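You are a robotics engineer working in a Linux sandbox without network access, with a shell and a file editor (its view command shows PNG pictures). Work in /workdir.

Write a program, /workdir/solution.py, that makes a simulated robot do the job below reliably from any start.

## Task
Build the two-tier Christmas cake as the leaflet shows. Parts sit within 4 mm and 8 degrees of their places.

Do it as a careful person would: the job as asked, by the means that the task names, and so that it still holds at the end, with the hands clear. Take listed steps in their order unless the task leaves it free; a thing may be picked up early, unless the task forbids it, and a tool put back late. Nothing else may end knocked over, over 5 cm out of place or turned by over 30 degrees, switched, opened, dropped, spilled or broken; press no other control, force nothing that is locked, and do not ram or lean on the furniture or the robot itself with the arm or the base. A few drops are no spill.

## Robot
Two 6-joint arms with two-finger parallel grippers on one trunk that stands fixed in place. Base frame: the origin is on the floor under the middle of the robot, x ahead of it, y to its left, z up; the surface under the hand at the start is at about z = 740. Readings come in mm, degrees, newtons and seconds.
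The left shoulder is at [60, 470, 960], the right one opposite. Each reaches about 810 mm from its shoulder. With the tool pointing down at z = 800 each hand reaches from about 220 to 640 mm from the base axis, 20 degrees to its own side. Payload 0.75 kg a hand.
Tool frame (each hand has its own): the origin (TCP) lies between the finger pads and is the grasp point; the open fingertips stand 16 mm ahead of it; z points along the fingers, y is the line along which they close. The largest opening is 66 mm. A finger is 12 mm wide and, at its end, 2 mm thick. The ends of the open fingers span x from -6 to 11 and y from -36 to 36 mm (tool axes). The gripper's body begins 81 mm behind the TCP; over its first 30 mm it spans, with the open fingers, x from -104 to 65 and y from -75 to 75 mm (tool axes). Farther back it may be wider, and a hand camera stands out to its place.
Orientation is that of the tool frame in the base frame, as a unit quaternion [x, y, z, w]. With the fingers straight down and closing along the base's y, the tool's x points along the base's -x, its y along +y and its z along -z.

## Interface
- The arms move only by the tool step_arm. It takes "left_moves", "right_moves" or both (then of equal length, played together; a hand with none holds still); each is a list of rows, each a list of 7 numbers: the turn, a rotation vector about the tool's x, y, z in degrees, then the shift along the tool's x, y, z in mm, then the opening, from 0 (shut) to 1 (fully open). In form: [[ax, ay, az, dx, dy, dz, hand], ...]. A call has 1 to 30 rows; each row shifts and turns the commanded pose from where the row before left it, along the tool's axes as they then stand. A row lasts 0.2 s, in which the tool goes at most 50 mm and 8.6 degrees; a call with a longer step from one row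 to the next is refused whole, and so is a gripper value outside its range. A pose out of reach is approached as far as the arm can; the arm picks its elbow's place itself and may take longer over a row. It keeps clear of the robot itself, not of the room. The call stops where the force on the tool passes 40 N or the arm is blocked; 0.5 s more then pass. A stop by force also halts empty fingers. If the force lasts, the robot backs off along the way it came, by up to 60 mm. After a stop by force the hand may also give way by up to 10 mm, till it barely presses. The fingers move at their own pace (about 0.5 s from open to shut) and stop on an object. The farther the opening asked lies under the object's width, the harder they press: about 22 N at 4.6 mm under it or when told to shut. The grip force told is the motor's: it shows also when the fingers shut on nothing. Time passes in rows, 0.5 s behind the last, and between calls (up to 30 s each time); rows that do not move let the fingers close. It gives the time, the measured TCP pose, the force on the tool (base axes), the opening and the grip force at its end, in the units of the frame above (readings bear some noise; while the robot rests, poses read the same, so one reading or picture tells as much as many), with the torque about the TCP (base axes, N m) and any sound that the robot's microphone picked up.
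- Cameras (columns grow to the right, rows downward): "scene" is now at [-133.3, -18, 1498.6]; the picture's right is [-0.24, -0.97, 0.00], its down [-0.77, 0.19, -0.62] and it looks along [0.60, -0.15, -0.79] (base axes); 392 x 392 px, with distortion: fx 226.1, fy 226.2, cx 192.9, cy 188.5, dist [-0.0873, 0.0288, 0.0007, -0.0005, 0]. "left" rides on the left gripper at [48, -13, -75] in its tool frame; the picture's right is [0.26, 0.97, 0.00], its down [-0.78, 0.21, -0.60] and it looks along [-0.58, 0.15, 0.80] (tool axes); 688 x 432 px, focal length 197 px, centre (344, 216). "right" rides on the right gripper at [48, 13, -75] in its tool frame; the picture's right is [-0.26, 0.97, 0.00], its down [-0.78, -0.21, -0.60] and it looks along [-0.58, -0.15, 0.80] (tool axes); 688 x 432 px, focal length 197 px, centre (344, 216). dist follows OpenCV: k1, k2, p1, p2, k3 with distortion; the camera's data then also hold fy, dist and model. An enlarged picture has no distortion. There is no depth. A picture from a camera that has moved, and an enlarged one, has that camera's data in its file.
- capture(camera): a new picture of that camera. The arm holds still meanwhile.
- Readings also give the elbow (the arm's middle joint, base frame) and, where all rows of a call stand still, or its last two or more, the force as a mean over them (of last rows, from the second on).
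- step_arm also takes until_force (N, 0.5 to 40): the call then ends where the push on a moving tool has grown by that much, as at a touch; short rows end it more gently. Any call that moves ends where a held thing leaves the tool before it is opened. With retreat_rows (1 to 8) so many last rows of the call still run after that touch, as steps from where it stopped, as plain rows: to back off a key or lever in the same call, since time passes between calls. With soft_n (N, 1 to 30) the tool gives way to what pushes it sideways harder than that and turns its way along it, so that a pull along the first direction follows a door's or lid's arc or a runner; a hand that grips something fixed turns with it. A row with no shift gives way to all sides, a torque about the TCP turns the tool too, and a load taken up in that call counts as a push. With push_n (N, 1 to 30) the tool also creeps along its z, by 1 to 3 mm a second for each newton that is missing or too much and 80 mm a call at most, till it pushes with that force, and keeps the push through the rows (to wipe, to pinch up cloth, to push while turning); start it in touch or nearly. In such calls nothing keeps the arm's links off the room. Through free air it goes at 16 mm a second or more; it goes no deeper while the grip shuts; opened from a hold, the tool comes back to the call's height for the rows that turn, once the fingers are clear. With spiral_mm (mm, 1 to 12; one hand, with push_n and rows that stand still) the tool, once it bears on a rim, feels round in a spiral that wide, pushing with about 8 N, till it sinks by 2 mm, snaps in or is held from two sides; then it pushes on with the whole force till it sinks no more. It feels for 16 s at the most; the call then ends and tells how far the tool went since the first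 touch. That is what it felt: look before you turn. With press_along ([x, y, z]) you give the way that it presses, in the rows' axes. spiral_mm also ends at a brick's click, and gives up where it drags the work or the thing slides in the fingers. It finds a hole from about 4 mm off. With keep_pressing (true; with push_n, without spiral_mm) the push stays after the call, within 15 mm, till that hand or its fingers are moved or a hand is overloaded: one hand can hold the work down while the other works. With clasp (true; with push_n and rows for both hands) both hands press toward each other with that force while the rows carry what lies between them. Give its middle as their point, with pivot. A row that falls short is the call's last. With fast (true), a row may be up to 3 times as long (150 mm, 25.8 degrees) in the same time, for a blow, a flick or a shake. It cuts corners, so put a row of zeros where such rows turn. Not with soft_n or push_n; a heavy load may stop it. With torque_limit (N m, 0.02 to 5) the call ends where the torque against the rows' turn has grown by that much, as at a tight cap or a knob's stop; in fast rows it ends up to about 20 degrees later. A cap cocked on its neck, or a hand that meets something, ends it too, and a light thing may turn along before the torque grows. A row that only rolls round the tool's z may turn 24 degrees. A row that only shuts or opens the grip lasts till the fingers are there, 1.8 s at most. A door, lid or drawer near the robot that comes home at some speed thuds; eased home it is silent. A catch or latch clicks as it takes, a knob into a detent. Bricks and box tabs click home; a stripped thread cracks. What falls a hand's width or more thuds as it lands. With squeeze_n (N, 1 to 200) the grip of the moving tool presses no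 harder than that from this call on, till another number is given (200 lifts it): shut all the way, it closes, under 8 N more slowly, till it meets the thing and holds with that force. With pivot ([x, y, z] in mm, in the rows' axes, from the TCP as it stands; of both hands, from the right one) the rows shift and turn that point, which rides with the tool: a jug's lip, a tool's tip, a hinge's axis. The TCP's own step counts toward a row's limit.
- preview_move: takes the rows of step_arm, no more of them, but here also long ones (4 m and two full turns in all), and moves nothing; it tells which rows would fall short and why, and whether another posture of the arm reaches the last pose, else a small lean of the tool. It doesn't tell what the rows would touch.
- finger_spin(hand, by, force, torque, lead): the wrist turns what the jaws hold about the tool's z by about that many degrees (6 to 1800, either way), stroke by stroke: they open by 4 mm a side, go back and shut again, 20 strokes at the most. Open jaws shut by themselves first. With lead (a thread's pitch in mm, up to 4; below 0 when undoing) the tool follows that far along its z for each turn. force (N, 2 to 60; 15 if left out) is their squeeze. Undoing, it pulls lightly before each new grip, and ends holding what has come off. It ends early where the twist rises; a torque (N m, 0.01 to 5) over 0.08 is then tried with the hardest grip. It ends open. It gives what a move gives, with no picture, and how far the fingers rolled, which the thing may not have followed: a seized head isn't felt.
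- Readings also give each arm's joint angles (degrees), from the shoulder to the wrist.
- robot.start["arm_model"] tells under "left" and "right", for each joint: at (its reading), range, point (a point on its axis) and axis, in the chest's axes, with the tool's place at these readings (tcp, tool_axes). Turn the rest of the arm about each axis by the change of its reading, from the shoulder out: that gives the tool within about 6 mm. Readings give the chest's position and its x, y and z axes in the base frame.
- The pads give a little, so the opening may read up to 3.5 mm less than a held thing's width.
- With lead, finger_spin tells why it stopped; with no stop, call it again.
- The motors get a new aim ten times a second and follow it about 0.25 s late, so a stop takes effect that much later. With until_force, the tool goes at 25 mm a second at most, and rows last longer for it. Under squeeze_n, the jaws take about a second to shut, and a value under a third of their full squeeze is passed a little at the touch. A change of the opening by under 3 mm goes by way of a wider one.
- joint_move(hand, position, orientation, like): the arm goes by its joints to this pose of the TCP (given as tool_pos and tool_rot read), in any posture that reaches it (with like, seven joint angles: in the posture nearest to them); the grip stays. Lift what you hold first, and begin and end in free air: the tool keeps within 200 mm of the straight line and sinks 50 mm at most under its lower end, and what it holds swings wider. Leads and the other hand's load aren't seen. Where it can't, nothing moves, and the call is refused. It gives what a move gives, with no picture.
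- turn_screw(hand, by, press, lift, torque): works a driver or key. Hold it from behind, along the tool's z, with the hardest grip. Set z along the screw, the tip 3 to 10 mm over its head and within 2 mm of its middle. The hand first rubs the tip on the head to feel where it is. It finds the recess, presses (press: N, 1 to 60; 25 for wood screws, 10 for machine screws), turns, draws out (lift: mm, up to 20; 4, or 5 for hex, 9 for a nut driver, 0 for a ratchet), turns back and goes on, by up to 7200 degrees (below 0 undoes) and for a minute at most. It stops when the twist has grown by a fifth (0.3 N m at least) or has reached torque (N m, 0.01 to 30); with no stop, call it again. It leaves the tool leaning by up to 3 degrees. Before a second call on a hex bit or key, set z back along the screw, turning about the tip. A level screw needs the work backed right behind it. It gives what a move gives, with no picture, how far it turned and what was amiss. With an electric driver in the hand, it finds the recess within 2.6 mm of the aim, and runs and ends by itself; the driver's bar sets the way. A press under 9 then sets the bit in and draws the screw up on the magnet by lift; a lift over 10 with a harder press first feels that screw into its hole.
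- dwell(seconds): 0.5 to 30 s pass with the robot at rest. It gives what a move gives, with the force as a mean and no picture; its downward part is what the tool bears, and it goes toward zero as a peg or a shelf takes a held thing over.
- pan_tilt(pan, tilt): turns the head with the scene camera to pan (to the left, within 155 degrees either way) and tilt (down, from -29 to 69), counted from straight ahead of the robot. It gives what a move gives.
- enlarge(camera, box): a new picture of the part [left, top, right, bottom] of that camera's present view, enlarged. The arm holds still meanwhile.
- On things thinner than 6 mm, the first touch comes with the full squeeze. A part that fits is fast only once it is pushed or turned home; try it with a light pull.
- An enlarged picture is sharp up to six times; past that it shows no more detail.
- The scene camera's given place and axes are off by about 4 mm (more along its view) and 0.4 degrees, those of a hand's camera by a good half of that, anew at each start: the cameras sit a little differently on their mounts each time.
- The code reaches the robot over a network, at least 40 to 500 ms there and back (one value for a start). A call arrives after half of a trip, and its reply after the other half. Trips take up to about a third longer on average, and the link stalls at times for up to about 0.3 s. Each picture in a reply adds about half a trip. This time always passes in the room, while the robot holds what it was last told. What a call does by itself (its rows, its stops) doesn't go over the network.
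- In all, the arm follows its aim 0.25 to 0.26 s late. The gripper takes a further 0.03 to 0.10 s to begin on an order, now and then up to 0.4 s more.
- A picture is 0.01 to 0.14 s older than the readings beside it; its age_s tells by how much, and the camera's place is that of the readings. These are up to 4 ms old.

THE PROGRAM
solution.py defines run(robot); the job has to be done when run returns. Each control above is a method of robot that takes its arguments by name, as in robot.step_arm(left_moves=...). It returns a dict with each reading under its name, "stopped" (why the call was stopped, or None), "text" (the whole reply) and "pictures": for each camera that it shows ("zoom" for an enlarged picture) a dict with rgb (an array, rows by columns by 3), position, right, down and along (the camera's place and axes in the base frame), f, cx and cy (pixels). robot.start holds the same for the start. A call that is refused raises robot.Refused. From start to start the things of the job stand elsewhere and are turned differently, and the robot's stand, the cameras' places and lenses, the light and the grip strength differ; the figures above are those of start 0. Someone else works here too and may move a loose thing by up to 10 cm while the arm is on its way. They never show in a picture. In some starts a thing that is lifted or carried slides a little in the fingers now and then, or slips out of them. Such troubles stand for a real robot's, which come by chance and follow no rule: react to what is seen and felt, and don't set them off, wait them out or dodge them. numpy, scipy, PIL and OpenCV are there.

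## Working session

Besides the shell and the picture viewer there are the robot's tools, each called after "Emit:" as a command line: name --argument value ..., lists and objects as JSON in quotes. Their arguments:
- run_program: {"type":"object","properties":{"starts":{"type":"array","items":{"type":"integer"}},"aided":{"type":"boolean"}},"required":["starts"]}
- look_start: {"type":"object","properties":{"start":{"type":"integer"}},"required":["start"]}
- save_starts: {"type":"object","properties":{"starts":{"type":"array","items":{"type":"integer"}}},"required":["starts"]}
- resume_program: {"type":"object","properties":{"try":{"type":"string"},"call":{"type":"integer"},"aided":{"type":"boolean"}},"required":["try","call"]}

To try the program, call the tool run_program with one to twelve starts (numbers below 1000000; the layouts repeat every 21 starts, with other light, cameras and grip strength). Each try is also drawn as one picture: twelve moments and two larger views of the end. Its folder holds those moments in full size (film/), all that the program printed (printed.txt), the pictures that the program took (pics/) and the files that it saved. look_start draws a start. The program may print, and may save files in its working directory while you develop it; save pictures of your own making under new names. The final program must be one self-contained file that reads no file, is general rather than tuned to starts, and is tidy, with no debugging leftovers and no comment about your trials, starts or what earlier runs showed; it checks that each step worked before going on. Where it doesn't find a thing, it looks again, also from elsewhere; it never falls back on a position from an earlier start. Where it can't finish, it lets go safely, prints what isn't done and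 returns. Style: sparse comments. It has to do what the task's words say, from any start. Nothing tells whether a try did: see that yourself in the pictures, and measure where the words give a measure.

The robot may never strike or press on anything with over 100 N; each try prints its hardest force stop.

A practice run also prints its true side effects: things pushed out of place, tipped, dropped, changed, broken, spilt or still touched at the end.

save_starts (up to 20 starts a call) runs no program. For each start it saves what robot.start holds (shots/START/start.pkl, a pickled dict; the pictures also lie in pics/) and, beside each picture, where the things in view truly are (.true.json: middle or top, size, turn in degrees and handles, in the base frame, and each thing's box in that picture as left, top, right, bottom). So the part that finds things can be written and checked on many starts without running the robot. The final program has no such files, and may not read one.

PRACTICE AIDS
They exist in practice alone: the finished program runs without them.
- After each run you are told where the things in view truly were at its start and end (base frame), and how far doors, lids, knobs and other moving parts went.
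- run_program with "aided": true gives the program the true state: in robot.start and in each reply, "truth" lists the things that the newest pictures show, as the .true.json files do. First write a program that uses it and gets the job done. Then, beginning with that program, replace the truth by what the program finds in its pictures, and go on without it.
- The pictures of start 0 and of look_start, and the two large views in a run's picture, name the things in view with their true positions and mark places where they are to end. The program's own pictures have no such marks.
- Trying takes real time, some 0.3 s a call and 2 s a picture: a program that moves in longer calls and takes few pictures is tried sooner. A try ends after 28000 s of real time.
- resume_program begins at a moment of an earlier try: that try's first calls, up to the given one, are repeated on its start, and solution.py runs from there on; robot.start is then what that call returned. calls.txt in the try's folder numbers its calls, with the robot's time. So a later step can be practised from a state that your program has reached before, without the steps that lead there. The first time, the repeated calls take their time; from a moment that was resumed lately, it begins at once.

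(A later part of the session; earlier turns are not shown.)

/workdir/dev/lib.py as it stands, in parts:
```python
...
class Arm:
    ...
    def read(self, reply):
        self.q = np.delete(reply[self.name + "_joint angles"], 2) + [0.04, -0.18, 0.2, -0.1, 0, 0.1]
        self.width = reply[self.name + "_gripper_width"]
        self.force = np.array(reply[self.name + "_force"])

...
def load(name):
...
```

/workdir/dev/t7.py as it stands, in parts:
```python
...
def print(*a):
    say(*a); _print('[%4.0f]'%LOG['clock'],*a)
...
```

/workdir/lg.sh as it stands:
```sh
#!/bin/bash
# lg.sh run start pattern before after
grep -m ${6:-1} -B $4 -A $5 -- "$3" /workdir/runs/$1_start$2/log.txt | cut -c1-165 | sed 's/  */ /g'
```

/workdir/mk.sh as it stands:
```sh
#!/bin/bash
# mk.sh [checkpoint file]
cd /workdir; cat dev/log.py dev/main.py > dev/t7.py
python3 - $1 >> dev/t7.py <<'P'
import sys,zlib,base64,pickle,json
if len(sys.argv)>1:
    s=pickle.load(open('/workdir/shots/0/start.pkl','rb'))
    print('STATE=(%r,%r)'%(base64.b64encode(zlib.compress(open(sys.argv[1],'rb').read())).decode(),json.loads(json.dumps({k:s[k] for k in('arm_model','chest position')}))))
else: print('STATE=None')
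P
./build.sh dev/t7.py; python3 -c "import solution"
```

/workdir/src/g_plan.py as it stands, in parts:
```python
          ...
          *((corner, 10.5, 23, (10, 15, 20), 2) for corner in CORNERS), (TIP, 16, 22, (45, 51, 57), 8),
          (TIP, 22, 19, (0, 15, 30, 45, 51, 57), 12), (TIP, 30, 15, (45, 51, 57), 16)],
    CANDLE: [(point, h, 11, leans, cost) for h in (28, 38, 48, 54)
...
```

```bash
cd /workdir/dev && python - <<'P'
import pickle
s=pickle.load(open('/workdir/shots/0/start.pkl','rb'))
m=s['arm_model']['right']
print(m['range'],m['at'])
P
sed -n 207,271p ../src/a_core.py; grep -h "take fir" -A22 ../runs/026_start97/log.txt | grep -v " st " | grep -A22 "66[0-9]\. *[23][0-9]\." | cut -c1-150 | sed 's/  */ /g' | head -30
```

```text
[[-175.0, 175.0], [-104.0, 70.0], [0.0, 0.0], [2.0, 178.0], [-175.0, 175.0], [-105.0, 126.0], [-175.0, 175.0]] [51.23, 12.97, 0.0, 79.59, -0.03, 88.1, 51.12]
class Arm:
    def __init__(self, name, start):
        self.name, self.side = name, 1 if name == "right" else -1
        self.shoulder = np.array(start["arm_model"][name]["point"][1]) + np.round(start["chest position"])
        across = unit([-0.2563 * self.side, 0.9666, 0])
        along = unit([-0.5763, -0.1528 * self.side, 0.8028])
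        self.mount = Pose([47.6, 12.7 * self.side, -74.8], np.array([across, np.cross(along, across), along]).T)
        self.set_errors(np.zeros(len(ARM_DOUBT)))
        self.read(start)
        self.aim, self.in_step = self.q, False
        self.learnt, self.last_run = np.zeros((2, 6)), None
        self.grip = 1.0
        self.load = self.grasp = None

    def set_errors(self, e):
        self.errors = e
        self.base = Pose(e[6:9]) * STILL.turned(turn([e[9], e[10], 0]), self.shoulder)
        self.eye = Pose(self.mount.p + e[11:14], turn(e[14:17]) @ self.mount.R)

    def read(self, reply):
        self.q = np.delete(reply[self.name + "_joint angles"], 2) + [0.04, -0.18, 0.2, -0.1, 0, 0.1]
        self.width = reply[self.name + "_gripper_width"]
        self.force = np.array(reply[self.name + "_force"])

    def links(self, q):
        R = about_z(self.side * q[0]) @ about_y(q[1])
        elbow = self.shoulder + R @ [ELBOW_OFFSET, 0, UPPER_ARM]
        R = R @ about_y(q[2])
        wrist = elbow + R[:, 2] * FOREARM
        R = R @ about_z(self.side * q[3]) @ about_y(q[4]) @ about_z(self.side * q[5])
        return elbow, wrist, Pose(wrist + R[:, 2] * HAND, R)

    def forward(self, q):
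        return self.links(q)[2]

    def inverse(self, p, R):
        """Joint angles for one tool pose or many, not a number where they are too far."""
        x, y, z = np.moveaxis(p - R[..., 2] * HAND - self.shoulder, -1, 0)
        upper, crank = np.hypot(UPPER_ARM, ELBOW_OFFSET), np.arctan2(ELBOW_OFFSET, UPPER_ARM)
        bend = (x * x + y * y + z * z - upper ** 2 - FOREARM ** 2) / (2 * upper * FOREARM)
        bend = np.arccos(np.where(np.abs(bend) <= 1, bend, np.nan))
        lift = np.arctan2(np.hypot(x, y), z) - np.arctan2(FOREARM * np.sin(bend), upper + FOREARM * np.cos(bend))
        a, b = np.arctan2(y, x), (lift + bend)[..., None]
        outward = np.cos(a)[..., None] * R[..., 0, :] + np.sin(a)[..., None] * R[..., 1, :]
        across = np.cos(a) * R[..., 1, 2] - np.sin(a) * R[..., 0, 2]
        under, along = np.cos(b) * outward - np.sin(b) * R[..., 2, :], np.sin(b) * outward + np.cos(b) * R[..., 2, :]
        return np.degrees(np.stack([self.side * a, lift - crank, bend + crank, self.side * np.arctan2(across, under[..., 2]),
                                    np.arccos(np.clip(along[..., 2], -1, 1)),
                                    self.side * np.arctan2(along[..., 1], -along[..., 0])], -1))

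    def true_pose(self, q):
        return self.base * self.forward(q + self.errors[:6])

    @property
    def pose(self):
        return self.true_pose(self.q)

    def readings(self, p, R):
        """The joint readings at which the tool truly has these poses."""
        return self.inverse(self.base.local(p), self.base.R.T @ R) - self.errors[:6]

    def joints_for(self, pose):
        q = self.readings(pose.p, pose.R)
        return q if np.all(q > JOINT_LOW) and np.all(q < JOINT_HIGH) else None
```

```bash
cd /workdir && grep -n "take fir\|put SEAT.*h[123][0-9] \|put rest\|STOPPED\|trying\|survey\|stands.*fir" runs/026_start97/log.txt | awk -F'[][]' '$2+0>1150' | cut -c1-140 | sed 's/  */ /g'; for s in 52 43 42 23 46 29 30 32 47 54; do grep -h "take fir" runs/026_start$s/log.txt | grep -v " h1[012] \| h6 " | cut -c1-120; done
```

```text
745:[1171] stands True fir off tilt 0.8
747:[1171] take fir tilt 1 right h10 lean15 az51 c0.0 at [309. -4. 742.]
760:[1208] put SEAT right h12 lean14 az48 c7.4 at [ 582. -141. 885.]
803:[1250] stands True fir off [ 1.2 -0.5 0.9] tilt 0.5
805:[1250] take fir tilt 0 right h11 lean60 az40 c2.9 at [560. 86. 758.]
817:[1286] put SEAT right h13 lean60 az106 c5.3 at [ 584. -223. 870.]
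874:[1344] stands True fir off [ 2.6 -0. 1.7] tilt 0.5
876:[1344] take fir tilt 0 left h11 lean60 az20 c1.2 at [615. 253. 740.]
888:[1377] put SEAT left h11 lean60 az-64 c1.7 at [ 501. -143. 875.]
889:[1381] STOPPED stopped in row 9 (left hand): the held thing left the tool; the commanded pose is now the measured one
890:[1381] trying again: the left arm stopped: stopped in row 9 (left hand): the held thing left the tool; the commanded pose is now the mea
892:[1426] survey [('large cake', [542, -182, 777], 0), ('candle', [390, 156, 776], 4), ('candle', [390, 104, 776], 4), ('candle', [392, 54,
894:[1426] take fir tilt 109 left h12 lean-80 az52 c0.8 at [606. 231. 755.]
948:[1511] stands True fir off [ 1.4 -0. 1.8] tilt 0.7
950:[1511] take fir tilt 0 left h30 lean57 az-30 c2.2 at [659. 28. 740.]
957:[1542] put rest left h32 lean56 az-10 c0.3 at [376. -74. 740.]
967:[1564] stands True fir off tilt 0.5
969:[1564] take fir tilt 0 right h12 lean30 az-10 c0.0 at [376. -75. 741.]
979:[1599] put SEAT right h12 lean29 az37 c1.7 at [ 502. -224. 875.]
1036:[1652] stands True fir off [0.4 0.3 1.6] tilt 0.3
1322:[2007] stands True fir off [ 3. -0.4 0.5] tilt 0.2
1324:[2007] stands True fir off [2.3 1.1 1.8] tilt 2.0
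1326:[2007] stands True fir off [1.4 1.6 1.7] tilt 0.4
1328:[2007] stands True fir off [3.4 0.1 1.1] tilt 0.7
[ 831] take fir tilt 0 left h30 lean-57 az-110 c0.0 at [429. 169. 758.]
[1132] take fir tilt 0 right h22 lean30 az50 c0.0 at [319. 132. 740.]
```

```bash
cd /workdir && python - <<'P'
p='src/g_plan.py'; s=open(p).read()
s=s.replace("(TIP, 22, 19, (0, 15, 30, 45, 51, 57), 12), (TIP, 30, 15, (45, 51, 57), 16)],","(TIP, 22, 19, (0, 15, 30, 45, 48, 51, 57), 12), (TIP, 26, 17, (45, 48, 51), 14), (TIP, 30, 15, (45, 47, 49, 51, 57), 16)],")
open(p,'w').write(s)
P
./mk.sh; cd dev; python u7.py | head -24; (for k in 6 13 14 7 10; do (timeout 500 python fake.py $k 2>&1 | grep -i "trying\|gave\|built\|calls\|Error" | sort | uniq -c | sed "s/^/$k: /") & done; wait)
```

```text
[('large cake', array([ 555., -223.,  740.])), ('fir', array([418., 173., 740.])), ('fir', array([331., 170., 740.])), ('fir', array([318.,  40., 740.])), ('fir', array([661., -47., 740.]))] [array([496.,  32., 740.]), array([ 484., -487.,  740.])] [array([496.,  34., 740.]), array([ 484., -485.,  740.])] (178.0, 848.0) [145 111  18] [-170. -100.   17. -168.    3. -172.] [170.   70.6 170.  168.  123.  172. ]
[('large cake', array([ 555.2, -222.1,  739.7])), ('fir', array([330.9, 170.4, 740.2])), ('fir', array([318.4,  40.8, 740.2])), ('fir', array([417.4, 175.1, 740.3])), ('fir', array([661.5, -45.6, 740. ]))]
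sim
  R h22 l45 c1.6 az 25 q [  38.   70.   38.  -19.   28. -154.] room [13.8  5.9 -1.5 30.   3.5  9.2]
  R h22 l-48 c1.0 az 25 q [ 38.  70.  40. -23.  25.  30.] room [ 7.2 16.1 -1.  30.  30.  10.7]
  R h26 l-45 c1.1 az 30 q [36. 70. 36. -9. 29. 13.] room [17.4 19.9  2.  22.2 30.   7.5]
  R h26 l45 c1.6 az 25 q [  38.   70.   39.  -19.   29. -154.] room [16.8 16.  -0.5 30.   3.5 10. ]
  R h26 l-48 c1.0 az 25 q [ 38.  69.  40. -23.  25.  30.] room [17.  18.4 -0.5 30.  30.  11.5]
  R h26 l48 c1.1 az 20 q [  39.   70.   41.  -33.   27. -137.] room [18.1 15.5 -3.  30.  -0.8 19.4]
  R h26 l-51 c1.0 az 20 q [ 39.  69.  42. -39.  24.  49.] room [16.9 18.8 -2.  30.  30.  21.9]
  R h30 l-45 c1.1 az 30 q [36. 70. 37. -9. 29. 13.] room [26.3 22.6  0.5 23.3 30.   9.9]
  R h30 l45 c1.5 az 25 q [  38.   69.   39.  -19.   29. -154.] room [19.  25.9  0.  30.   3.5 10. ]
  R h30 l-47 c1.0 az 25 q [ 38.  69.  39. -21.  27.  27.] room [27.3 21.9  2.  30.  30.  14.2]
  R h30 l47 c1.2 az 20 q [  39.   70.   40.  -30.   29. -140.] room [20.9 25.6  0.  30.  13.9 20.9]
  R h30 l-49 c1.0 az 20 q [ 39.  70.  39. -32.  28.  42.] room [27.3 22.8 -2.  30.  30.  24.1]
  R h30 l49 c1.0 az 15 q [  41.   71.   38.  -39.   31. -127.] room [25.  25.8 -0.5 30.   2.7 28.5]
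  R h30 l-51 c0.9 az 20 q [ 39.  69.  42. -38.  24.  48.] room [26.4 21.6  1.5 30.  30.  22.9]
  R h30 l51 c0.9 az 20 q [  39.   68.   45.  -42.   23. -128.] room [16.8 23.8 -4.5 30.  -2.7 16.9]
seen
  R h22 l-48 c1.0 az 25 q [ 39.  70.  39. -26.  27.  26.] room [ 6.9 16.6 -1.  30.  30.  11.4]
  R h26 l45 c1.7 az 25 q [  39.   70.   38.  -22.   30. -158.] room [17.2 15.9  0.  30.   4.5 11. ]
  R h26 l-48 c1.0 az 25 q [ 39.  70.  39. -26.  27.  26.] room [16.8 18.9 -0.5 30.  30.  12.5]
  R h26 l48 c1.3 az 20 q [  40.   70.   40.  -35.   29. -141.] room [18.6 15.2 -3.  30.   2.1 19.8]
  R h26 l-51 c1.0 az 20 q [ 40.  70.  41. -41.  26.  45.] room [16.5 19.7 -2.  30.  30.  22.9]
7:       1 7 calls 339 pics 452 t 1210 cpu 107
7:       1 the cake is built
14:       1 14 calls 353 pics 461 t 1252 cpu 127
14:       1 the cake is built
6:       1 6 calls 375 pics 500 t 1340 cpu 136
6:       1 the cake is built
13:       1 13 calls 359 pics 498 t 1305 cpu 137
13:       1 the cake is built
10:       1 10 calls 326 pics 467 t 1187 cpu 137
10:       1 the cake is built
```

Emit:
run_program --starts '[48,36,39,49,56,45,58,59,61,62,69,68]'

```text
start 48: the program ran to its end; ended at 1319 s after 960 calls; force stops 0; side effects: none; picture: runs/027_start48/film.png
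truly, at the start (base frame, mm): large iced cake middle [553.0, -226.0, 778.0], turned -95.0 degrees; cake dowel middle [600.0, 108.0, 807.0], turned -90.0 degrees; cake pillar middle [506.0, 205.0, 765.0], turned -132.0 degrees; sugar fir middle [317.0, 37.0, 762.0], turned -25.0 degrees; cake candle middle [388.0, 108.0, 776.0], turned -90.0 degrees; cake dowel middle [600.0, 56.0, 807.0], turned -90.0 degrees; cake pillar middle [622.0, 186.0, 765.0], turned -106.0 degrees; sugar fir middle [330.0, 167.0, 762.0], turned -143.0 degrees; cake candle middle [388.0, 56.0, 776.0], turned -90.0 degrees; cake dowel middle [600.0, 4.0, 807.0], turned -90.0 degrees; cake pillar middle [438.0, 0.0, 783.0], turned -89.0 degrees; sugar fir middle [416.0, 171.0, 762.0], turned -91.0 degrees; cake candle middle [390.0, 6.0, 776.0], turned -90.0 degrees; cake dowel middle [600.0, -48.0, 807.0], turned -90.0 degrees; cake pillar middle [472.0, 100.0, 783.0], turned -143.0 degrees; sugar fir middle [659.0, -50.0, 762.0], turned 18.0 degrees
truly, at the end (base frame, mm): large iced cake middle [553.0, -225.0, 778.0], turned -95.0 degrees; cake dowel middle [509.0, -263.0, 820.0], turned 133.0 degrees; cake pillar middle [516.0, -180.0, 841.0], turned -61.0 degrees; sugar fir middle [598.0, -187.0, 893.0], turned -24.0 degrees; cake candle middle [388.0, 108.0, 776.0], turned -90.0 degrees; cake pillar middle [508.0, -263.0, 841.0], turned 123.0 degrees; sugar fir middle [591.0, -270.0, 893.0], turned -92.0 degrees; sugar fir middle [516.0, -181.0, 893.0], turned -120.0 degrees; cake candle middle [390.0, 6.0, 776.0], turned -90.0 degrees; sugar fir middle [659.0, -50.0, 762.0], turned 18.0 degrees; tier plate middle [553.0, -225.0, 878.0], turned -5.0 degrees; small iced cake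 middle [554.0, -226.0, 896.0], turned -96.0 degrees; plate board middle [482.0, -488.0, 749.0], turned -85.0 degrees; little fruit cake middle [623.0, 593.0, 783.0], turned -13.0 degrees; little fruit cake middle [623.0, 677.0, 783.0], turned -90.0 degrees
[  58] calibrated on 15 pictures, misfit 0.14 px
[1256] trying again: no free way for the right arm
[1262] trying again: no free way for the right arm
[1268] trying again: no free way for the right arm
[1275] trying again: no free way for the right arm
[1280] trying again: no free way for the right arm
[1288] trying again: no free way for the right arm
[1296] trying again: no free way for the right arm
[1304] trying again: no free way for the right arm
[1310] trying again: no free way for the right arm
[1310] GAVE UP a fir could not be put in its place
[1319] not in place: 4 candle, 1 fir
[1319] seated 13

start 36: the program ran to its end; ended at 1879 s after 1138 calls; force stops 0; side effects: none; picture: runs/027_start36/film.png
truly, at the start (base frame, mm): large iced cake middle [516.0, -112.0, 778.0], turned -83.0 degrees; cake dowel middle [550.0, 208.0, 807.0], turned -90.0 degrees; cake pillar middle [321.0, 280.0, 765.0], turned -102.0 degrees; sugar fir middle [259.0, 147.0, 748.0], turned -38.0 degrees; cake candle middle [338.0, 208.0, 776.0], turned -90.0 degrees; cake dowel middle [550.0, 156.0, 807.0], turned -90.0 degrees; cake pillar middle [428.0, 206.0, 783.0], turned -114.0 degrees; sugar fir middle [460.0, 263.0, 762.0], turned -3.0 degrees; cake candle middle [338.0, 156.0, 776.0], turned -90.0 degrees; cake dowel middle [550.0, 104.0, 807.0], turned -90.0 degrees; cake pillar middle [384.0, 122.0, 783.0], turned 47.0 degrees; sugar fir middle [293.0, -45.0, 762.0], turned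 149.0 degrees; cake candle middle [340.0, 106.0, 776.0], turned -90.0 degrees; cake dowel middle [550.0, 52.0, 807.0], turned -90.0 degrees; cake pillar middle [480.0, 52.0, 783.0], turned -90.0 degrees; sugar fir middle [514.0, 170.0, 780.0], turned -98.0 degrees
truly, at the end (base frame, mm): large iced cake middle [516.0, -112.0, 778.0], turned -83.0 degrees; cake pillar middle [480.0, -158.0, 841.0], turned -60.0 degrees; sugar fir middle [482.0, -158.0, 893.0], turned 90.0 degrees; cake candle middle [501.0, -132.0, 936.0], turned -157.0 degrees; cake pillar middle [470.0, -77.0, 841.0], turned 176.0 degrees; sugar fir middle [472.0, -76.0, 893.0], turned 65.0 degrees; cake candle middle [497.0, -96.0, 936.0], turned -156.0 degrees; cake pillar middle [561.0, -148.0, 841.0], turned 26.0 degrees; sugar fir middle [562.0, -148.0, 893.0], turned 138.0 degrees; cake candle middle [538.0, -128.0, 936.0], turned -79.0 degrees; tier plate middle [516.0, -112.0, 878.0], turned -173.0 degrees; small iced cake middle [517.0, -112.0, 896.0], turned 7.0 degrees; plate board middle [472.0, -398.0, 749.0], turned -82.0 degrees; little fruit cake middle [573.0, 693.0, 783.0], turned -13.0 degrees; little fruit cake middle [573.0, 777.0, 783.0], turned -90.0 degrees; four cup tin middle [615.0, 525.0, 753.0], turned -90.0 degrees
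[  68] calibrated on 16 pictures, misfit 0.18 px
[1879] the cake is built
[1879] seated 18

start 39: the program ran to its end; ended at 2244 s after 1260 calls; force stops 0; side effects: none; picture: runs/027_start39/film.png
truly, at the start (base frame, mm): large iced cake middle [570.0, -231.0, 778.0], turned -89.0 degrees; cake dowel middle [600.0, 108.0, 807.0], turned -90.0 degrees; cake pillar middle [333.0, 77.0, 765.0], turned -118.0 degrees; sugar fir middle [341.0, -120.0, 762.0], turned 132.0 degrees; cake candle middle [388.0, 108.0, 776.0], turned -90.0 degrees; cake dowel middle [600.0, 56.0, 807.0], turned -90.0 degrees; cake pillar middle [623.0, 167.0, 765.0], turned 29.0 degrees; sugar fir middle [393.0, 171.0, 762.0], turned 5.0 degrees; cake candle middle [388.0, 56.0, 776.0], turned -90.0 degrees; cake dowel middle [600.0, 4.0, 807.0], turned -90.0 degrees; cake pillar middle [558.0, 198.0, 765.0], turned 63.0 degrees; sugar fir middle [567.0, 9.0, 780.0], turned -161.0 degrees; cake candle middle [390.0, 6.0, 776.0], turned -90.0 degrees; cake dowel middle [600.0, -48.0, 807.0], turned -90.0 degrees; cake pillar middle [313.0, -13.0, 765.0], turned -146.0 degrees; sugar fir middle [448.0, 121.0, 780.0], turned 7.0 degrees
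truly, at the end (base frame, mm): large iced cake middle [570.0, -231.0, 778.0], turned -89.0 degrees; sugar fir middle [610.0, -189.0, 893.0], turned 178.0 degrees; cake candle middle [552.0, -248.0, 936.0], turned -64.0 degrees; cake pillar middle [530.0, -273.0, 841.0], turned -19.0 degrees; sugar fir middle [530.0, -272.0, 893.0], turned 19.0 degrees; cake candle middle [551.0, -211.0, 936.0], turned -135.0 degrees; cake pillar middle [529.0, -191.0, 841.0], turned 117.0 degrees; sugar fir middle [612.0, -271.0, 893.0], turned -87.0 degrees; cake candle middle [588.0, -248.0, 936.0], turned -114.0 degrees; sugar fir middle [529.0, -189.0, 893.0], turned -146.0 degrees; cake candle middle [588.0, -211.0, 936.0], turned -115.0 degrees; tier plate middle [570.0, -231.0, 878.0], turned 0.0 degrees; small iced cake middle [570.0, -230.0, 896.0], turned 1.0 degrees; plate board middle [519.0, -534.0, 749.0], turned -110.0 degrees; little fruit cake middle [623.0, 593.0, 783.0], turned -13.0 degrees; little fruit cake middle [623.0, 677.0, 783.0], turned -90.0 degrees
[  75] calibrated on 16 pictures, misfit 0.15 px
[2244] the cake is built
[2244] seated 18

start 49: the program ran to its end; ended at 1572 s after 1171 calls; force stops 0; side effects: none; picture: runs/027_start49/film.png
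truly, at the start (base frame, mm): large iced cake middle [532.0, -282.0, 778.0], turned -88.0 degrees; cake dowel middle [550.0, 58.0, 807.0], turned -90.0 degrees; cake pillar middle [359.0, 110.0, 765.0], turned 53.0 degrees; sugar fir middle [439.0, -46.0, 780.0], turned 138.0 degrees; cake candle middle [338.0, 58.0, 776.0], turned -90.0 degrees; cake dowel middle [550.0, 6.0, 807.0], turned -90.0 degrees; cake pillar middle [284.0, -156.0, 765.0], turned 39.0 degrees; sugar fir middle [319.0, 155.0, 762.0], turned -7.0 degrees; cake candle middle [338.0, 6.0, 776.0], turned -90.0 degrees; cake dowel middle [550.0, -46.0, 807.0], turned -90.0 degrees; cake pillar middle [542.0, 105.0, 765.0], turned 172.0 degrees; sugar fir middle [611.0, 24.0, 762.0], turned 13.0 degrees; cake candle middle [340.0, -44.0, 776.0], turned -90.0 degrees; cake dowel middle [550.0, -98.0, 807.0], turned -90.0 degrees; cake pillar middle [466.0, 133.0, 752.0], turned -8.0 degrees; sugar fir middle [374.0, -60.0, 780.0], turned -90.0 degrees
truly, at the end (base frame, mm): large iced cake middle [534.0, -282.0, 778.0], turned -87.0 degrees; sugar fir middle [572.0, -239.0, 893.0], turned 74.0 degrees; cake candle middle [551.0, -262.0, 936.0], turned -121.0 degrees; sugar fir middle [490.0, -243.0, 893.0], turned -119.0 degrees; cake candle middle [514.0, -265.0, 936.0], turned 48.0 degrees; cake pillar middle [490.0, -243.0, 841.0], turned 54.0 degrees; sugar fir middle [495.0, -325.0, 893.0], turned 2.0 degrees; cake candle middle [552.0, -299.0, 936.0], turned -111.0 degrees; cake pillar middle [495.0, -326.0, 841.0], turned 150.0 degrees; sugar fir middle [576.0, -321.0, 893.0], turned -130.0 degrees; cake candle middle [516.0, -301.0, 936.0], turned -144.0 degrees; tier plate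 middle [532.0, -282.0, 878.0], turned -87.0 degrees; small iced cake middle [533.0, -282.0, 896.0], turned -87.0 degrees; plate board middle [474.0, -533.0, 749.0], turned -96.0 degrees; little fruit cake middle [573.0, 627.0, 783.0], turned -90.0 degrees; little fruit cake middle [573.0, 543.0, 783.0], turned -13.0 degrees
[  56] calibrated on 16 pictures, misfit 0.31 px
[1106] trying again: the right arm cannot reach a place
[1572] the cake is built
[1572] seated 18

start 56: the program ran to its end; ended at 1728 s after 1101 calls; force stops 0; side effects: none; picture: runs/027_start56/film.png
truly, at the start (base frame, mm): large iced cake middle [557.0, -274.0, 778.0], turned -94.0 degrees; cake dowel middle [600.0, 58.0, 807.0], turned -90.0 degrees; cake pillar middle [348.0, -171.0, 765.0], turned -78.0 degrees; sugar fir middle [672.0, 67.0, 762.0], turned -90.0 degrees; cake candle middle [388.0, 58.0, 776.0], turned -90.0 degrees; cake dowel middle [600.0, 6.0, 807.0], turned -90.0 degrees; cake pillar middle [502.0, 146.0, 765.0], turned -108.0 degrees; sugar fir middle [554.0, 56.0, 780.0], turned 64.0 degrees; cake candle middle [388.0, 6.0, 776.0], turned -90.0 degrees; cake dowel middle [600.0, -46.0, 807.0], turned -90.0 degrees; cake pillar middle [399.0, 108.0, 765.0], turned 127.0 degrees; sugar fir middle [448.0, -6.0, 780.0], turned -54.0 degrees; cake candle middle [390.0, -44.0, 776.0], turned -90.0 degrees; cake dowel middle [600.0, -98.0, 807.0], turned -90.0 degrees; cake pillar middle [314.0, 10.0, 765.0], turned 147.0 degrees; sugar fir middle [353.0, 146.0, 762.0], turned -170.0 degrees
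truly, at the end (base frame, mm): large iced cake middle [557.0, -274.0, 778.0], turned -94.0 degrees; sugar fir middle [514.0, -312.0, 893.0], turned 148.0 degrees; cake candle middle [538.0, -292.0, 936.0], turned -51.0 degrees; cake pillar middle [514.0, -312.0, 841.0], turned 102.0 degrees; sugar fir middle [518.0, -230.0, 893.0], turned -25.0 degrees; cake candle middle [574.0, -294.0, 936.0], turned -37.0 degrees; cake pillar middle [520.0, -230.0, 841.0], turned 59.0 degrees; sugar fir middle [601.0, -236.0, 893.0], turned -93.0 degrees; cake candle middle [541.0, -256.0, 936.0], turned -118.0 degrees; cake pillar middle [596.0, -317.0, 841.0], turned 138.0 degrees; sugar fir middle [596.0, -318.0, 893.0], turned -109.0 degrees; cake candle middle [577.0, -258.0, 936.0], turned -59.0 degrees; tier plate middle [556.0, -274.0, 878.0], turned 177.0 degrees; small iced cake middle [557.0, -275.0, 896.0], turned -94.0 degrees; plate board middle [502.0, -541.0, 749.0], turned -81.0 degrees; little fruit cake middle [623.0, 627.0, 783.0], turned -90.0 degrees
[  64] calibrated on 16 pictures, misfit 0.17 px
[1728] the cake is built
[1728] seated 18

start 45: the program ran to its end; ended at 2315 s after 1346 calls; force stops 0; side effects: none; picture: runs/027_start45/film.png
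truly, at the start (base frame, mm): large iced cake middle [579.0, -210.0, 778.0], turned -90.0 degrees; cake dowel middle [600.0, 108.0, 807.0], turned -90.0 degrees; cake pillar middle [677.0, 160.0, 765.0], turned -35.0 degrees; sugar fir middle [400.0, 183.0, 762.0], turned 163.0 degrees; cake candle middle [388.0, 108.0, 776.0], turned -90.0 degrees; cake dowel middle [600.0, 56.0, 807.0], turned -90.0 degrees; cake pillar middle [508.0, -2.0, 783.0], turned 88.0 degrees; sugar fir middle [447.0, -2.0, 780.0], turned 92.0 degrees; cake candle middle [388.0, 56.0, 776.0], turned -90.0 degrees; cake dowel middle [600.0, 4.0, 807.0], turned -90.0 degrees; cake pillar middle [374.0, -106.0, 765.0], turned -114.0 degrees; sugar fir middle [533.0, 164.0, 762.0], turned -24.0 degrees; cake candle middle [390.0, 6.0, 776.0], turned -90.0 degrees; cake dowel middle [600.0, -48.0, 807.0], turned -90.0 degrees; cake pillar middle [537.0, 207.0, 765.0], turned -4.0 degrees; sugar fir middle [312.0, 7.0, 762.0], turned 108.0 degrees
truly, at the end (base frame, mm): large iced cake middle [579.0, -210.0, 778.0], turned -90.0 degrees; cake pillar middle [538.0, -252.0, 841.0], turned -129.0 degrees; sugar fir middle [537.0, -170.0, 893.0], turned 77.0 degrees; cake candle middle [561.0, -191.0, 936.0], turned -57.0 degrees; cake pillar middle [619.0, -251.0, 841.0], turned 52.0 degrees; sugar fir middle [619.0, -251.0, 893.0], turned 74.0 degrees; cake candle middle [559.0, -227.0, 936.0], turned -46.0 degrees; sugar fir middle [538.0, -253.0, 893.0], turned -29.0 degrees; cake candle middle [597.0, -193.0, 936.0], turned -179.0 degrees; cake pillar middle [537.0, -169.0, 841.0], turned -137.0 degrees; sugar fir middle [619.0, -170.0, 893.0], turned 109.0 degrees; cake candle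 middle [596.0, -229.0, 936.0], turned -55.0 degrees; tier plate middle [577.0, -211.0, 878.0], turned 90.0 degrees; small iced cake middle [578.0, -210.0, 896.0], turned 178.0 degrees; plate board middle [525.0, -540.0, 749.0], turned -96.0 degrees; little fruit cake middle [623.0, 593.0, 783.0], turned -13.0 degrees
[  72] calibrated on 16 pictures, misfit 0.14 px
[2314] the cake is built
[2314] seated 18

start 58: the program ran to its end; ended at 1846 s after 1271 calls; force stops 0; side effects: none; picture: runs/027_start58/film.png
truly, at the start (base frame, mm): large iced cake middle [530.0, -167.0, 778.0], turned -90.0 degrees; cake dowel middle [572.0, 152.0, 807.0], turned -91.0 degrees; cake pillar middle [653.0, 67.0, 752.0], turned -101.0 degrees; sugar fir middle [659.0, 145.0, 748.0], turned 54.0 degrees; cake candle middle [361.0, 154.0, 776.0], turned -90.0 degrees; cake dowel middle [572.0, 100.0, 807.0], turned -91.0 degrees; cake pillar middle [434.0, 23.0, 783.0], turned -91.0 degrees; sugar fir middle [360.0, 219.0, 762.0], turned -171.0 degrees; cake candle middle [360.0, 102.0, 776.0], turned -90.0 degrees; cake dowel middle [571.0, 48.0, 807.0], turned -91.0 degrees; cake pillar middle [314.0, 219.0, 765.0], turned -89.0 degrees; sugar fir middle [259.0, -5.0, 748.0], turned 85.0 degrees; cake candle middle [362.0, 52.0, 776.0], turned -91.0 degrees; cake dowel middle [571.0, -4.0, 807.0], turned -91.0 degrees; cake pillar middle [631.0, 191.0, 765.0], turned 126.0 degrees; sugar fir middle [350.0, -96.0, 762.0], turned -27.0 degrees
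truly, at the end (base frame, mm): large iced cake middle [531.0, -167.0, 778.0], turned -90.0 degrees; cake pillar middle [491.0, -208.0, 841.0], turned 109.0 degrees; sugar fir middle [490.0, -209.0, 893.0], turned -139.0 degrees; cake candle middle [512.0, -186.0, 936.0], turned -121.0 degrees; cake pillar middle [572.0, -126.0, 841.0], turned -155.0 degrees; sugar fir middle [572.0, -208.0, 893.0], turned -169.0 degrees; cake candle middle [512.0, -150.0, 936.0], turned -48.0 degrees; sugar fir middle [489.0, -126.0, 893.0], turned -101.0 degrees; cake candle middle [548.0, -185.0, 936.0], turned -128.0 degrees; cake pillar middle [490.0, -126.0, 841.0], turned 54.0 degrees; sugar fir middle [571.0, -126.0, 893.0], turned 60.0 degrees; cake candle middle [548.0, -149.0, 936.0], turned -93.0 degrees; tier plate middle [531.0, -167.0, 878.0], turned 90.0 degrees; small iced cake middle [530.0, -167.0, 896.0], turned -179.0 degrees; little fruit cake middle [573.0, 643.0, 783.0], turned -13.0 degrees; plate board middle [470.0, -412.0, 749.0], turned -93.0 degrees
[  62] calibrated on 16 pictures, misfit 0.17 px
[1846] the cake is built
[1846] seated 18

start 59: the program ran to its end; ended at 1914 s after 1342 calls; force stops 0; side effects: none; picture: runs/027_start59/film.png
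truly, at the start (base frame, mm): large iced cake middle [501.0, -162.0, 778.0], turned -95.0 degrees; cake dowel middle [550.0, 158.0, 807.0], turned -90.0 degrees; cake pillar middle [517.0, 232.0, 752.0], turned 166.0 degrees; sugar fir middle [366.0, 225.0, 762.0], turned 51.0 degrees; cake candle middle [338.0, 158.0, 776.0], turned -90.0 degrees; cake dowel middle [550.0, 106.0, 807.0], turned -90.0 degrees; cake pillar middle [615.0, 132.0, 765.0], turned -45.0 degrees; sugar fir middle [281.0, 105.0, 762.0], turned -9.0 degrees; cake candle middle [338.0, 106.0, 776.0], turned -90.0 degrees; cake dowel middle [550.0, 54.0, 807.0], turned -90.0 degrees; cake pillar middle [282.0, 25.0, 765.0], turned 140.0 degrees; sugar fir middle [584.0, 10.0, 780.0], turned 49.0 degrees; cake candle middle [340.0, 56.0, 776.0], turned -90.0 degrees; cake dowel middle [550.0, 2.0, 807.0], turned -90.0 degrees; cake pillar middle [483.0, 152.0, 783.0], turned 128.0 degrees; sugar fir middle [397.0, 100.0, 780.0], turned 89.0 degrees
truly, at the end (base frame, mm): large iced cake middle [501.0, -162.0, 778.0], turned -95.0 degrees; cake pillar middle [456.0, -200.0, 841.0], turned -124.0 degrees; sugar fir middle [457.0, -199.0, 893.0], turned 42.0 degrees; cake candle middle [483.0, -178.0, 936.0], turned -66.0 degrees; cake pillar middle [463.0, -117.0, 841.0], turned -105.0 degrees; cake candle middle [485.0, -142.0, 936.0], turned -36.0 degrees; sugar fir middle [464.0, -117.0, 893.0], turned 30.0 degrees; cake candle middle [519.0, -181.0, 936.0], turned -119.0 degrees; cake pillar middle [545.0, -125.0, 841.0], turned 169.0 degrees; sugar fir middle [539.0, -206.0, 893.0], turned 152.0 degrees; cake candle middle [521.0, -145.0, 936.0], turned -81.0 degrees; tier plate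 middle [501.0, -162.0, 878.0], turned -5.0 degrees; small iced cake middle [502.0, -161.0, 896.0], turned -94.0 degrees; plate board middle [423.0, -433.0, 749.0], turned -81.0 degrees; little fruit cake middle [573.0, 643.0, 783.0], turned -13.0 degrees; little fruit cake middle [573.0, 727.0, 783.0], turned -90.0 degrees
[  60] calibrated on 16 pictures, misfit 0.15 px
[ 684] trying again: the pillar did not stay where it was put
[1914] the cake is built
[1914] seated 18

start 61: the program ran to its end; ended at 1915 s after 1014 calls; force stops 0; side effects: none; picture: runs/027_start61/film.png
truly, at the start (base frame, mm): large iced cake middle [517.0, -108.0, 778.0], turned -93.0 degrees; cake dowel middle [550.0, 208.0, 807.0], turned -90.0 degrees; cake pillar middle [615.0, 137.0, 765.0], turned 139.0 degrees; sugar fir middle [288.0, 247.0, 762.0], turned 169.0 degrees; cake candle middle [338.0, 208.0, 776.0], turned -90.0 degrees; cake dowel middle [550.0, 156.0, 807.0], turned -90.0 degrees; cake pillar middle [426.0, 170.0, 783.0], turned 147.0 degrees; sugar fir middle [586.0, 187.0, 780.0], turned -74.0 degrees; cake candle middle [338.0, 156.0, 776.0], turned -90.0 degrees; cake dowel middle [550.0, 104.0, 807.0], turned -90.0 degrees; cake pillar middle [274.0, 9.0, 752.0], turned 113.0 degrees; sugar fir middle [276.0, 144.0, 762.0], turned -35.0 degrees; cake candle middle [340.0, 106.0, 776.0], turned -90.0 degrees; cake dowel middle [550.0, 52.0, 807.0], turned -90.0 degrees; cake pillar middle [536.0, 291.0, 765.0], turned -124.0 degrees; sugar fir middle [281.0, 84.0, 762.0], turned -97.0 degrees
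truly, at the end (base frame, mm): large iced cake middle [517.0, -108.0, 778.0], turned -93.0 degrees; cake pillar middle [474.0, -148.0, 841.0], turned 80.0 degrees; sugar fir middle [477.0, -64.0, 893.0], turned -49.0 degrees; cake candle middle [497.0, -125.0, 936.0], turned -88.0 degrees; cake pillar middle [478.0, -65.0, 841.0], turned 8.0 degrees; cake candle middle [499.0, -88.0, 936.0], turned -74.0 degrees; sugar fir middle [474.0, -147.0, 893.0], turned -52.0 degrees; cake candle middle [536.0, -91.0, 936.0], turned -139.0 degrees; sugar fir middle [556.0, -150.0, 893.0], turned -13.0 degrees; cake candle middle [534.0, -128.0, 936.0], turned -78.0 degrees; tier plate middle [516.0, -109.0, 878.0], turned -3.0 degrees; small iced cake middle [517.0, -108.0, 896.0], turned -4.0 degrees; plate board middle [453.0, -429.0, 749.0], turned -78.0 degrees; little fruit cake middle [573.0, 693.0, 783.0], turned -13.0 degrees; apple juice pipette middle [548.0, 380.0, 777.0], turned -90.0 degrees; little fruit cake middle [573.0, 777.0, 783.0], turned -90.0 degrees
[  76] calibrated on 16 pictures, misfit 0.16 px
[1914] the cake is built
[1914] seated 18

start 62: the program ran to its end; ended at 1504 s after 1073 calls; force stops 0; side effects: none; picture: runs/027_start62/film.png
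truly, at the start (base frame, mm): large iced cake middle [517.0, -157.0, 778.0], turned -93.0 degrees; cake dowel middle [550.0, 158.0, 807.0], turned -90.0 degrees; cake pillar middle [638.0, 118.0, 765.0], turned -42.0 degrees; sugar fir middle [405.0, 117.0, 780.0], turned -94.0 degrees; cake candle middle [338.0, 158.0, 776.0], turned -90.0 degrees; cake dowel middle [550.0, 106.0, 807.0], turned -90.0 degrees; cake pillar middle [491.0, 167.0, 783.0], turned 92.0 degrees; sugar fir middle [435.0, 227.0, 762.0], turned -79.0 degrees; cake candle middle [338.0, 106.0, 776.0], turned -90.0 degrees; cake dowel middle [550.0, 54.0, 807.0], turned -90.0 degrees; cake pillar middle [272.0, 40.0, 765.0], turned 58.0 degrees; sugar fir middle [627.0, 205.0, 762.0], turned 142.0 degrees; cake candle middle [340.0, 56.0, 776.0], turned -90.0 degrees; cake dowel middle [550.0, 2.0, 807.0], turned -90.0 degrees; cake pillar middle [293.0, 208.0, 765.0], turned 90.0 degrees; sugar fir middle [494.0, 41.0, 780.0], turned 52.0 degrees
truly, at the end (base frame, mm): large iced cake middle [517.0, -157.0, 778.0], turned -93.0 degrees; cake pillar middle [477.0, -114.0, 841.0], turned -91.0 degrees; sugar fir middle [477.0, -114.0, 893.0], turned -12.0 degrees; cake candle middle [498.0, -173.0, 936.0], turned -75.0 degrees; cake pillar middle [559.0, -117.0, 841.0], turned 147.0 degrees; cake candle middle [499.0, -137.0, 936.0], turned -36.0 degrees; cake pillar middle [555.0, -200.0, 841.0], turned 51.0 degrees; sugar fir middle [474.0, -195.0, 893.0], turned -96.0 degrees; cake candle middle [534.0, -175.0, 936.0], turned -117.0 degrees; cake pillar middle [474.0, -196.0, 841.0], turned 114.0 degrees; sugar fir middle [555.0, -199.0, 893.0], turned 113.0 degrees; cake candle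 middle [535.0, -139.0, 936.0], turned -78.0 degrees; tier plate middle [516.0, -157.0, 878.0], turned 178.0 degrees; small iced cake middle [516.0, -156.0, 896.0], turned 88.0 degrees; plate board middle [463.0, -444.0, 749.0], turned -74.0 degrees; little fruit cake middle [573.0, 643.0, 783.0], turned -13.0 degrees
[  58] calibrated on 16 pictures, misfit 0.15 px
[1504] the cake is built
[1504] seated 18

start 69: the program ran to its end; ended at 1690 s after 1277 calls; force stops 0; side effects: none; picture: runs/027_start69/film.png
truly, at the start (base frame, mm): large iced cake middle [553.0, -226.0, 778.0], turned -95.0 degrees; cake dowel middle [600.0, 108.0, 807.0], turned -90.0 degrees; cake pillar middle [506.0, 205.0, 765.0], turned -132.0 degrees; sugar fir middle [317.0, 37.0, 762.0], turned -25.0 degrees; cake candle middle [388.0, 108.0, 776.0], turned -90.0 degrees; cake dowel middle [600.0, 56.0, 807.0], turned -90.0 degrees; cake pillar middle [622.0, 186.0, 765.0], turned -106.0 degrees; sugar fir middle [330.0, 167.0, 762.0], turned -143.0 degrees; cake candle middle [388.0, 56.0, 776.0], turned -90.0 degrees; cake dowel middle [600.0, 4.0, 807.0], turned -90.0 degrees; cake pillar middle [438.0, 0.0, 783.0], turned -89.0 degrees; sugar fir middle [416.0, 171.0, 762.0], turned -91.0 degrees; cake candle middle [390.0, 6.0, 776.0], turned -90.0 degrees; cake dowel middle [600.0, -48.0, 807.0], turned -90.0 degrees; cake pillar middle [472.0, 100.0, 783.0], turned -143.0 degrees; cake candle middle [388.0, -49.0, 776.0], turned -90.0 degrees
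truly, at the end (base frame, mm): large iced cake middle [553.0, -226.0, 778.0], turned -95.0 degrees; cake pillar middle [516.0, -181.0, 841.0], turned -74.0 degrees; sugar fir middle [597.0, -189.0, 893.0], turned -15.0 degrees; cake candle middle [534.0, -244.0, 936.0], turned -57.0 degrees; cake pillar middle [508.0, -264.0, 841.0], turned 137.0 degrees; sugar fir middle [590.0, -270.0, 893.0], turned -94.0 degrees; cake candle middle [535.0, -207.0, 936.0], turned -38.0 degrees; sugar fir middle [515.0, -181.0, 893.0], turned 148.0 degrees; cake candle middle [571.0, -245.0, 936.0], turned -118.0 degrees; sugar fir middle [509.0, -265.0, 893.0], turned 34.0 degrees; cake candle middle [572.0, -209.0, 936.0], turned -58.0 degrees; tier plate middle [552.0, -226.0, 878.0], turned -5.0 degrees; small iced cake middle [553.0, -226.0, 896.0], turned -93.0 degrees; plate board middle [482.0, -488.0, 749.0], turned -85.0 degrees; little fruit cake middle [623.0, 593.0, 783.0], turned -13.0 degrees; little fruit cake middle [623.0, 677.0, 783.0], turned -90.0 degrees
[  57] calibrated on 16 pictures, misfit 0.15 px
[1690] the cake is built
[1690] seated 18

start 68: the program ran to its end; ended at 2026 s after 1204 calls; force stops 0; side effects: none; picture: runs/027_start68/film.png
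truly, at the start (base frame, mm): large iced cake middle [569.0, -209.0, 778.0], turned -94.0 degrees; cake dowel middle [600.0, 108.0, 807.0], turned -90.0 degrees; cake pillar middle [396.0, -115.0, 765.0], turned 84.0 degrees; sugar fir middle [405.0, 194.0, 748.0], turned -140.0 degrees; cake candle middle [388.0, 108.0, 776.0], turned -90.0 degrees; cake dowel middle [600.0, 56.0, 807.0], turned -90.0 degrees; cake pillar middle [555.0, -30.0, 783.0], turned -124.0 degrees; sugar fir middle [532.0, 178.0, 762.0], turned -93.0 degrees; cake candle middle [388.0, 56.0, 776.0], turned -90.0 degrees; cake dowel middle [600.0, 4.0, 807.0], turned -90.0 degrees; cake pillar middle [339.0, 151.0, 765.0], turned 145.0 degrees; sugar fir middle [584.0, 161.0, 762.0], turned 106.0 degrees; cake candle middle [390.0, 6.0, 776.0], turned -90.0 degrees; cake dowel middle [600.0, -48.0, 807.0], turned -90.0 degrees; cake pillar middle [446.0, -30.0, 783.0], turned -166.0 degrees; sugar fir middle [314.0, 21.0, 762.0], turned 45.0 degrees
truly, at the end (base frame, mm): large iced cake middle [572.0, -208.0, 778.0], turned -92.0 degrees; cake pillar middle [533.0, -165.0, 841.0], turned 23.0 degrees; sugar fir middle [528.0, -247.0, 893.0], turned -94.0 degrees; cake candle middle [553.0, -225.0, 936.0], turned -57.0 degrees; cake pillar middle [614.0, -168.0, 841.0], turned 167.0 degrees; sugar fir middle [611.0, -251.0, 893.0], turned 66.0 degrees; cake candle middle [554.0, -188.0, 936.0], turned -47.0 degrees; cake pillar middle [528.0, -248.0, 841.0], turned -174.0 degrees; sugar fir middle [531.0, -165.0, 893.0], turned 149.0 degrees; cake candle middle [590.0, -226.0, 936.0], turned -115.0 degrees; cake pillar middle [612.0, -251.0, 841.0], turned 142.0 degrees; sugar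 fir middle [613.0, -169.0, 893.0], turned -55.0 degrees; cake candle middle [590.0, -189.0, 936.0], turned -56.0 degrees; tier plate middle [571.0, -208.0, 878.0], turned 177.0 degrees; small iced cake middle [572.0, -207.0, 896.0], turned -1.0 degrees; plate board middle [467.0, -481.0, 749.0], turned -94.0 degrees
[  68] calibrated on 16 pictures, misfit 0.14 px
[2026] the cake is built
[2026] seated 18
```

```bash
cd /workdir; ./lg.sh 027 48 "no free way" 4 12 1 | grep -v " st "; echo; grep -h "take fir" runs/027_start69/log.txt | cut -c1-120; grep -h "take fir.*66[0-9]\. " -A14 runs/027_start69/log.txt | grep -v " st " | cut -c1-150 | sed 's/  */ /g'; echo == 59; ./lg.sh 027 59 "did not stay" 70 2 1 | grep -v " st " | tail -22; ls runs/027_start48/ck_* | tail -3
```

```text
[1243] stands True fir off [ 0.4 -0.8 2. ] tilt 0.4
[1243] CHECKPOINT 949 seated 13
[1243] take fir tilt 0 right h30 lean51 az20 c7.7 at [663. -46. 740.]
[1256] set_grip right 24 -> 24.3
[1256] trying again: no free way for the right arm
[1256] CHECKPOINT 951 seated 13
[1256] take fir tilt 0 right h30 lean51 az20 c15.7 at [663. -46. 740.]
[1262] set_grip right 24 -> 24.3
[1262] trying again: no free way for the right arm
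[1262] CHECKPOINT 952 seated 13
[1262] take fir tilt 0 right h30 lean51 az20 c23.7 at [663. -46. 740.]
[1268] set_grip right 24 -> 24.3
[1268] trying again: no free way for the right arm
[1268] CHECKPOINT 953 seated 13
[1268] take fir tilt 0 right h30 lean51 az20 c31.7 at [663. -46. 740.]
[1275] set_grip right 24 -> 24.3
[1275] trying again: no free way for the right arm

[ 917] take fir tilt 0 right h10 lean15 az30 c0.0 at [318.  40. 740.]
[ 994] take fir tilt 0 right h12 lean40 az60 c0.4 at [331. 171. 740.]
[1089] take fir tilt 0 left h10 lean0 az101 c0.0 at [417. 174. 740.]
[1150] take fir tilt 1 right h12 lean30 az130 c0.0 at [312.  -3. 744.]
[1236] take fir tilt 0 right h30 lean51 az20 c7.7 at [663. -46. 740.]
[1236] take fir tilt 0 right h30 lean51 az20 c7.7 at [663. -46. 740.]
[1249] set_grip right 24 -> 27.7
[1259] glide right miss [-1.2 -0.7 0.1] force [-2.5 -2.4 -0.1] q2 57 q4 22
[1259] fit 615 fir [663. -46.3 739.9] d [ 0.1 -0.6 0. ] rot [ 0. 0. -0.] tilt 0.0 met [ 1. nan]
[1261] glide right miss [-0.3 -1.3 2.3] force [-5.7 -6.3 -0.1] q2 41 q4 27
[1261] fit 616 fir [663. -46.5 740. ] d [ 0. -0.2 0. ] rot [ 0. 0. -0.] tilt 0.0 met [0.97 nan]
[1263] glide right miss [-0.5 0.5 -0.9] force [ 6.8 6.1 -4.2] q2 40 q4 26
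[1263] fit 617 fir [663. -46.2 740. ] d [0. 0.3 0. ] rot [-0. 0. 0.] tilt 0.0 met [0.94 nan]
[1266] set_grip right 0 -> 15.7
[1268] fit 618 fir (held) [659.8 -48.3 765.1] d [-1. -0.5 0.9] rot [-0.2 0. 0. ] tilt 0.7 met [0.96 nan]
[1268] put SEAT right h29 lean51 az41 c1.8 at [ 512. -259. 870.]
[1282] glide right miss [3.5 0.6 1.4] force [ 4.9 1.4 -0.4] q2 117 q4 19
[1291] watch 1
== 59
[ 626] fit 239 dowel [ 535.9 -207.9 756. ] d [ 0. 0.1 -0. ] rot [ 0. -0. 0.] tilt 0.1 met [0.74 0.97 0.96]
[ 630] glide right miss [ 0.1 -0.8 -2.4] force [6.6 3.2 1.6] q2 47 q4 90
[ 630] fit 245 pillar (held) [ 536.1 -208.3 872.8] d [ 0.1 0.1 -0.2] rot [ 0.1 0.3 -0. ] tilt 0.2 met [0.67 0.92 0.52]
[ 636] glide right miss [-1.1 -1.6 0.4] force [-8.2 -4.6 -2.1] q2 56 q4 80
[ 636] fit 251 pillar (held) [ 535.5 -208.6 819.5] d [0.6 0.1 3.3] rot [-0.2 -1. 0. ] tilt 1.1 met [0.63 0.62 0.35]
[ 639] glide right miss [ 2.2 -0.5 9.4] force [-2.3 -1.5 4.3] q2 55 q4 80
[ 639] fit 257 pillar (held) [ 537.3 -207.4 819.3] d [-0.9 -0.8 0.7] rot [-0.6 0. -0. ] tilt 0.8 met [0.64 0.67 0.38]
[ 642] glide right miss [ 2.6 0.1 15.8] force [-8.9 -5. 10.6] q2 56 q4 78
[ 642] fit 263 pillar (held) [ 537.7 -206.9 819.6] d [-1.5 -0.6 0.8] rot [-0.7 1.2 0. ] tilt 0.3 met [0.56 0.71 0.34]
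[ 646] glide right miss [ 3.6 -0.2 21.4] force [-2.6 -2.2 16.7] q2 58 q4 76
[ 646] fit 269 pillar (held) [ 538.1 -207.1 819.4] d [-2.3 -0.7 1.7] rot [-0.8 1.5 0. ] tilt 0.1 met [0.64 0.69 0.36]
[ 646] release right
[ 651] set_grip right 51 -> 51.1
[ 653] fit 275 pillar [ 535.4 -206.7 821.2] d [-3.1 1.4 -0.7] rot [-0.7 -0.6 0. ] tilt 0.9 met [0.55 0.61 0.34]
[ 653] stands False pillar off [-0.6 1.1 5.2] tilt 0.9
[ 675] watch 1
[ 684] watch 1
[ 684] fit 281 pillar [ 536. -208. 820.1] d [ 0.7 -1.2 -1.2] rot [-0.1 -1. 0. ] tilt 1.8 met [0.42 0.57 0.39]
[ 684] stands False pillar off [ 0. -0.1 4.1] tilt 1.8
[ 684] trying again: the pillar did not stay where it was put
[ 734] survey [('large cake', [499, -163, 777], 0), ('tier plate', [472, -436, 770], 0), ('small cake', [316, -111, 765], 0), ('candle', [336, 105, 777], 4), ('candl
[ 734] CHECKPOINT 524 seated 5
runs/027_start48/ck_0956.pkl
runs/027_start48/ck_0957.pkl
runs/027_start48/ck_0958.pkl
```

```bash
cd /workdir && for s in 68 49; do echo == $s; awk '/glide/{ if (match($0,/force \[[^]]*\]/)) { f=substr($0,RSTART+7,RLENGTH-8); n=split(f,a," "); if (sqrt(a[1]^2+a[2]^2+a[3]^2)>17) print } } /put SEAT|take /{last=$0}' runs/027_start$s/log.txt | cut -c1-120 | sed 's/  */ /g' | head; grep " st " runs/027_start$s/log.txt | grep "'r', 'l', 's'" | awk '{ if (match($0,/d \[[^]]*\]/)) { f=substr($0,RSTART+3,RLENGTH-4); split(f,a," "); if (sqrt(a[1]^2+a[2]^2)>1.8) print } }' | cut -c1-120 | sed 's/  */ /g' | head -8; done; grep -h "set_grip" runs/027_start{36,39,49,56}/log.txt | grep -v " 0 ->" | awk '{print $(NF-2)}' | sort -n | uniq -c | tr '\n' ';'
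```

```text
== 68
[ 260] st 64 ['r', 'l', 's'] d [ 2.6 0.6 -0.1] yaw 0.9 met [0.9 0.85 0.83]
[ 265] st 70 ['r', 'l', 's'] d [ 3.9 0.8 -0.2] yaw 1.3 met [0.88 0.84 0.8 ]
[1658] st 651 ['r', 'l', 's'] d [-1.8 -0.1 -0. ] yaw -0.5 met [0.85 0.7 0.8 ]
[1767] st 713 ['r', 'l', 's'] d [-1.8 -0.2 0. ] yaw -0.7 met [0.79 0.8 0.84]
[1926] st 772 ['r', 'l', 's'] d [-1.8 -0.2 0. ] yaw -0.2 met [0.86 0.8 0.79]
[1935] st 779 ['r', 'l', 's'] d [-1.8 -0.4 0. ] yaw -0.2 met [0.86 0.81 0.81]
[1943] st 786 ['r', 'l', 's'] d [-1.8 -0.3 0. ] yaw -0.3 met [0.86 0.8 0.81]
[1959] st 799 ['r', 'l', 's'] d [-1.8 -0.3 -0.1] yaw -0.3 met [0.8 0.77 0.82]
== 49
[ 517] glide right miss [ 4.6 0.9 19.6] force [-7.7 0.4 18.7] q2 82 q4 52
[ 513] st 252 ['r', 'l', 's'] d [ 2.2 -0.1 -0. ] yaw 0.4 met [0.7 0.88 0.83]
[ 513] st 253 ['r', 'l', 's'] d [ 2.9 -0.2 -0.1] yaw 0.8 met [0.72 0.91 0.83]
[ 517] st 258 ['r', 'l', 's'] d [ 2.2 -0.1 0. ] yaw 0.3 met [0.61 0.72 0.86]
[ 517] st 259 ['r', 'l', 's'] d [ 3.3 -0.3 -0.2] yaw 1.0 met [0.64 0.93 0.85]
[ 742] st 361 ['r', 'l', 's'] d [-1.9 0. 0. ] yaw -1.9 met [ nan 0.61 0.82]
     16 17;     16 18;      4 22;      1 23;     16 25;     18 26;      1 27;      2 28;     18 29;      4 30;      1 31;     18 32;      6 36;     14 41;     21 51;      8 66;
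```

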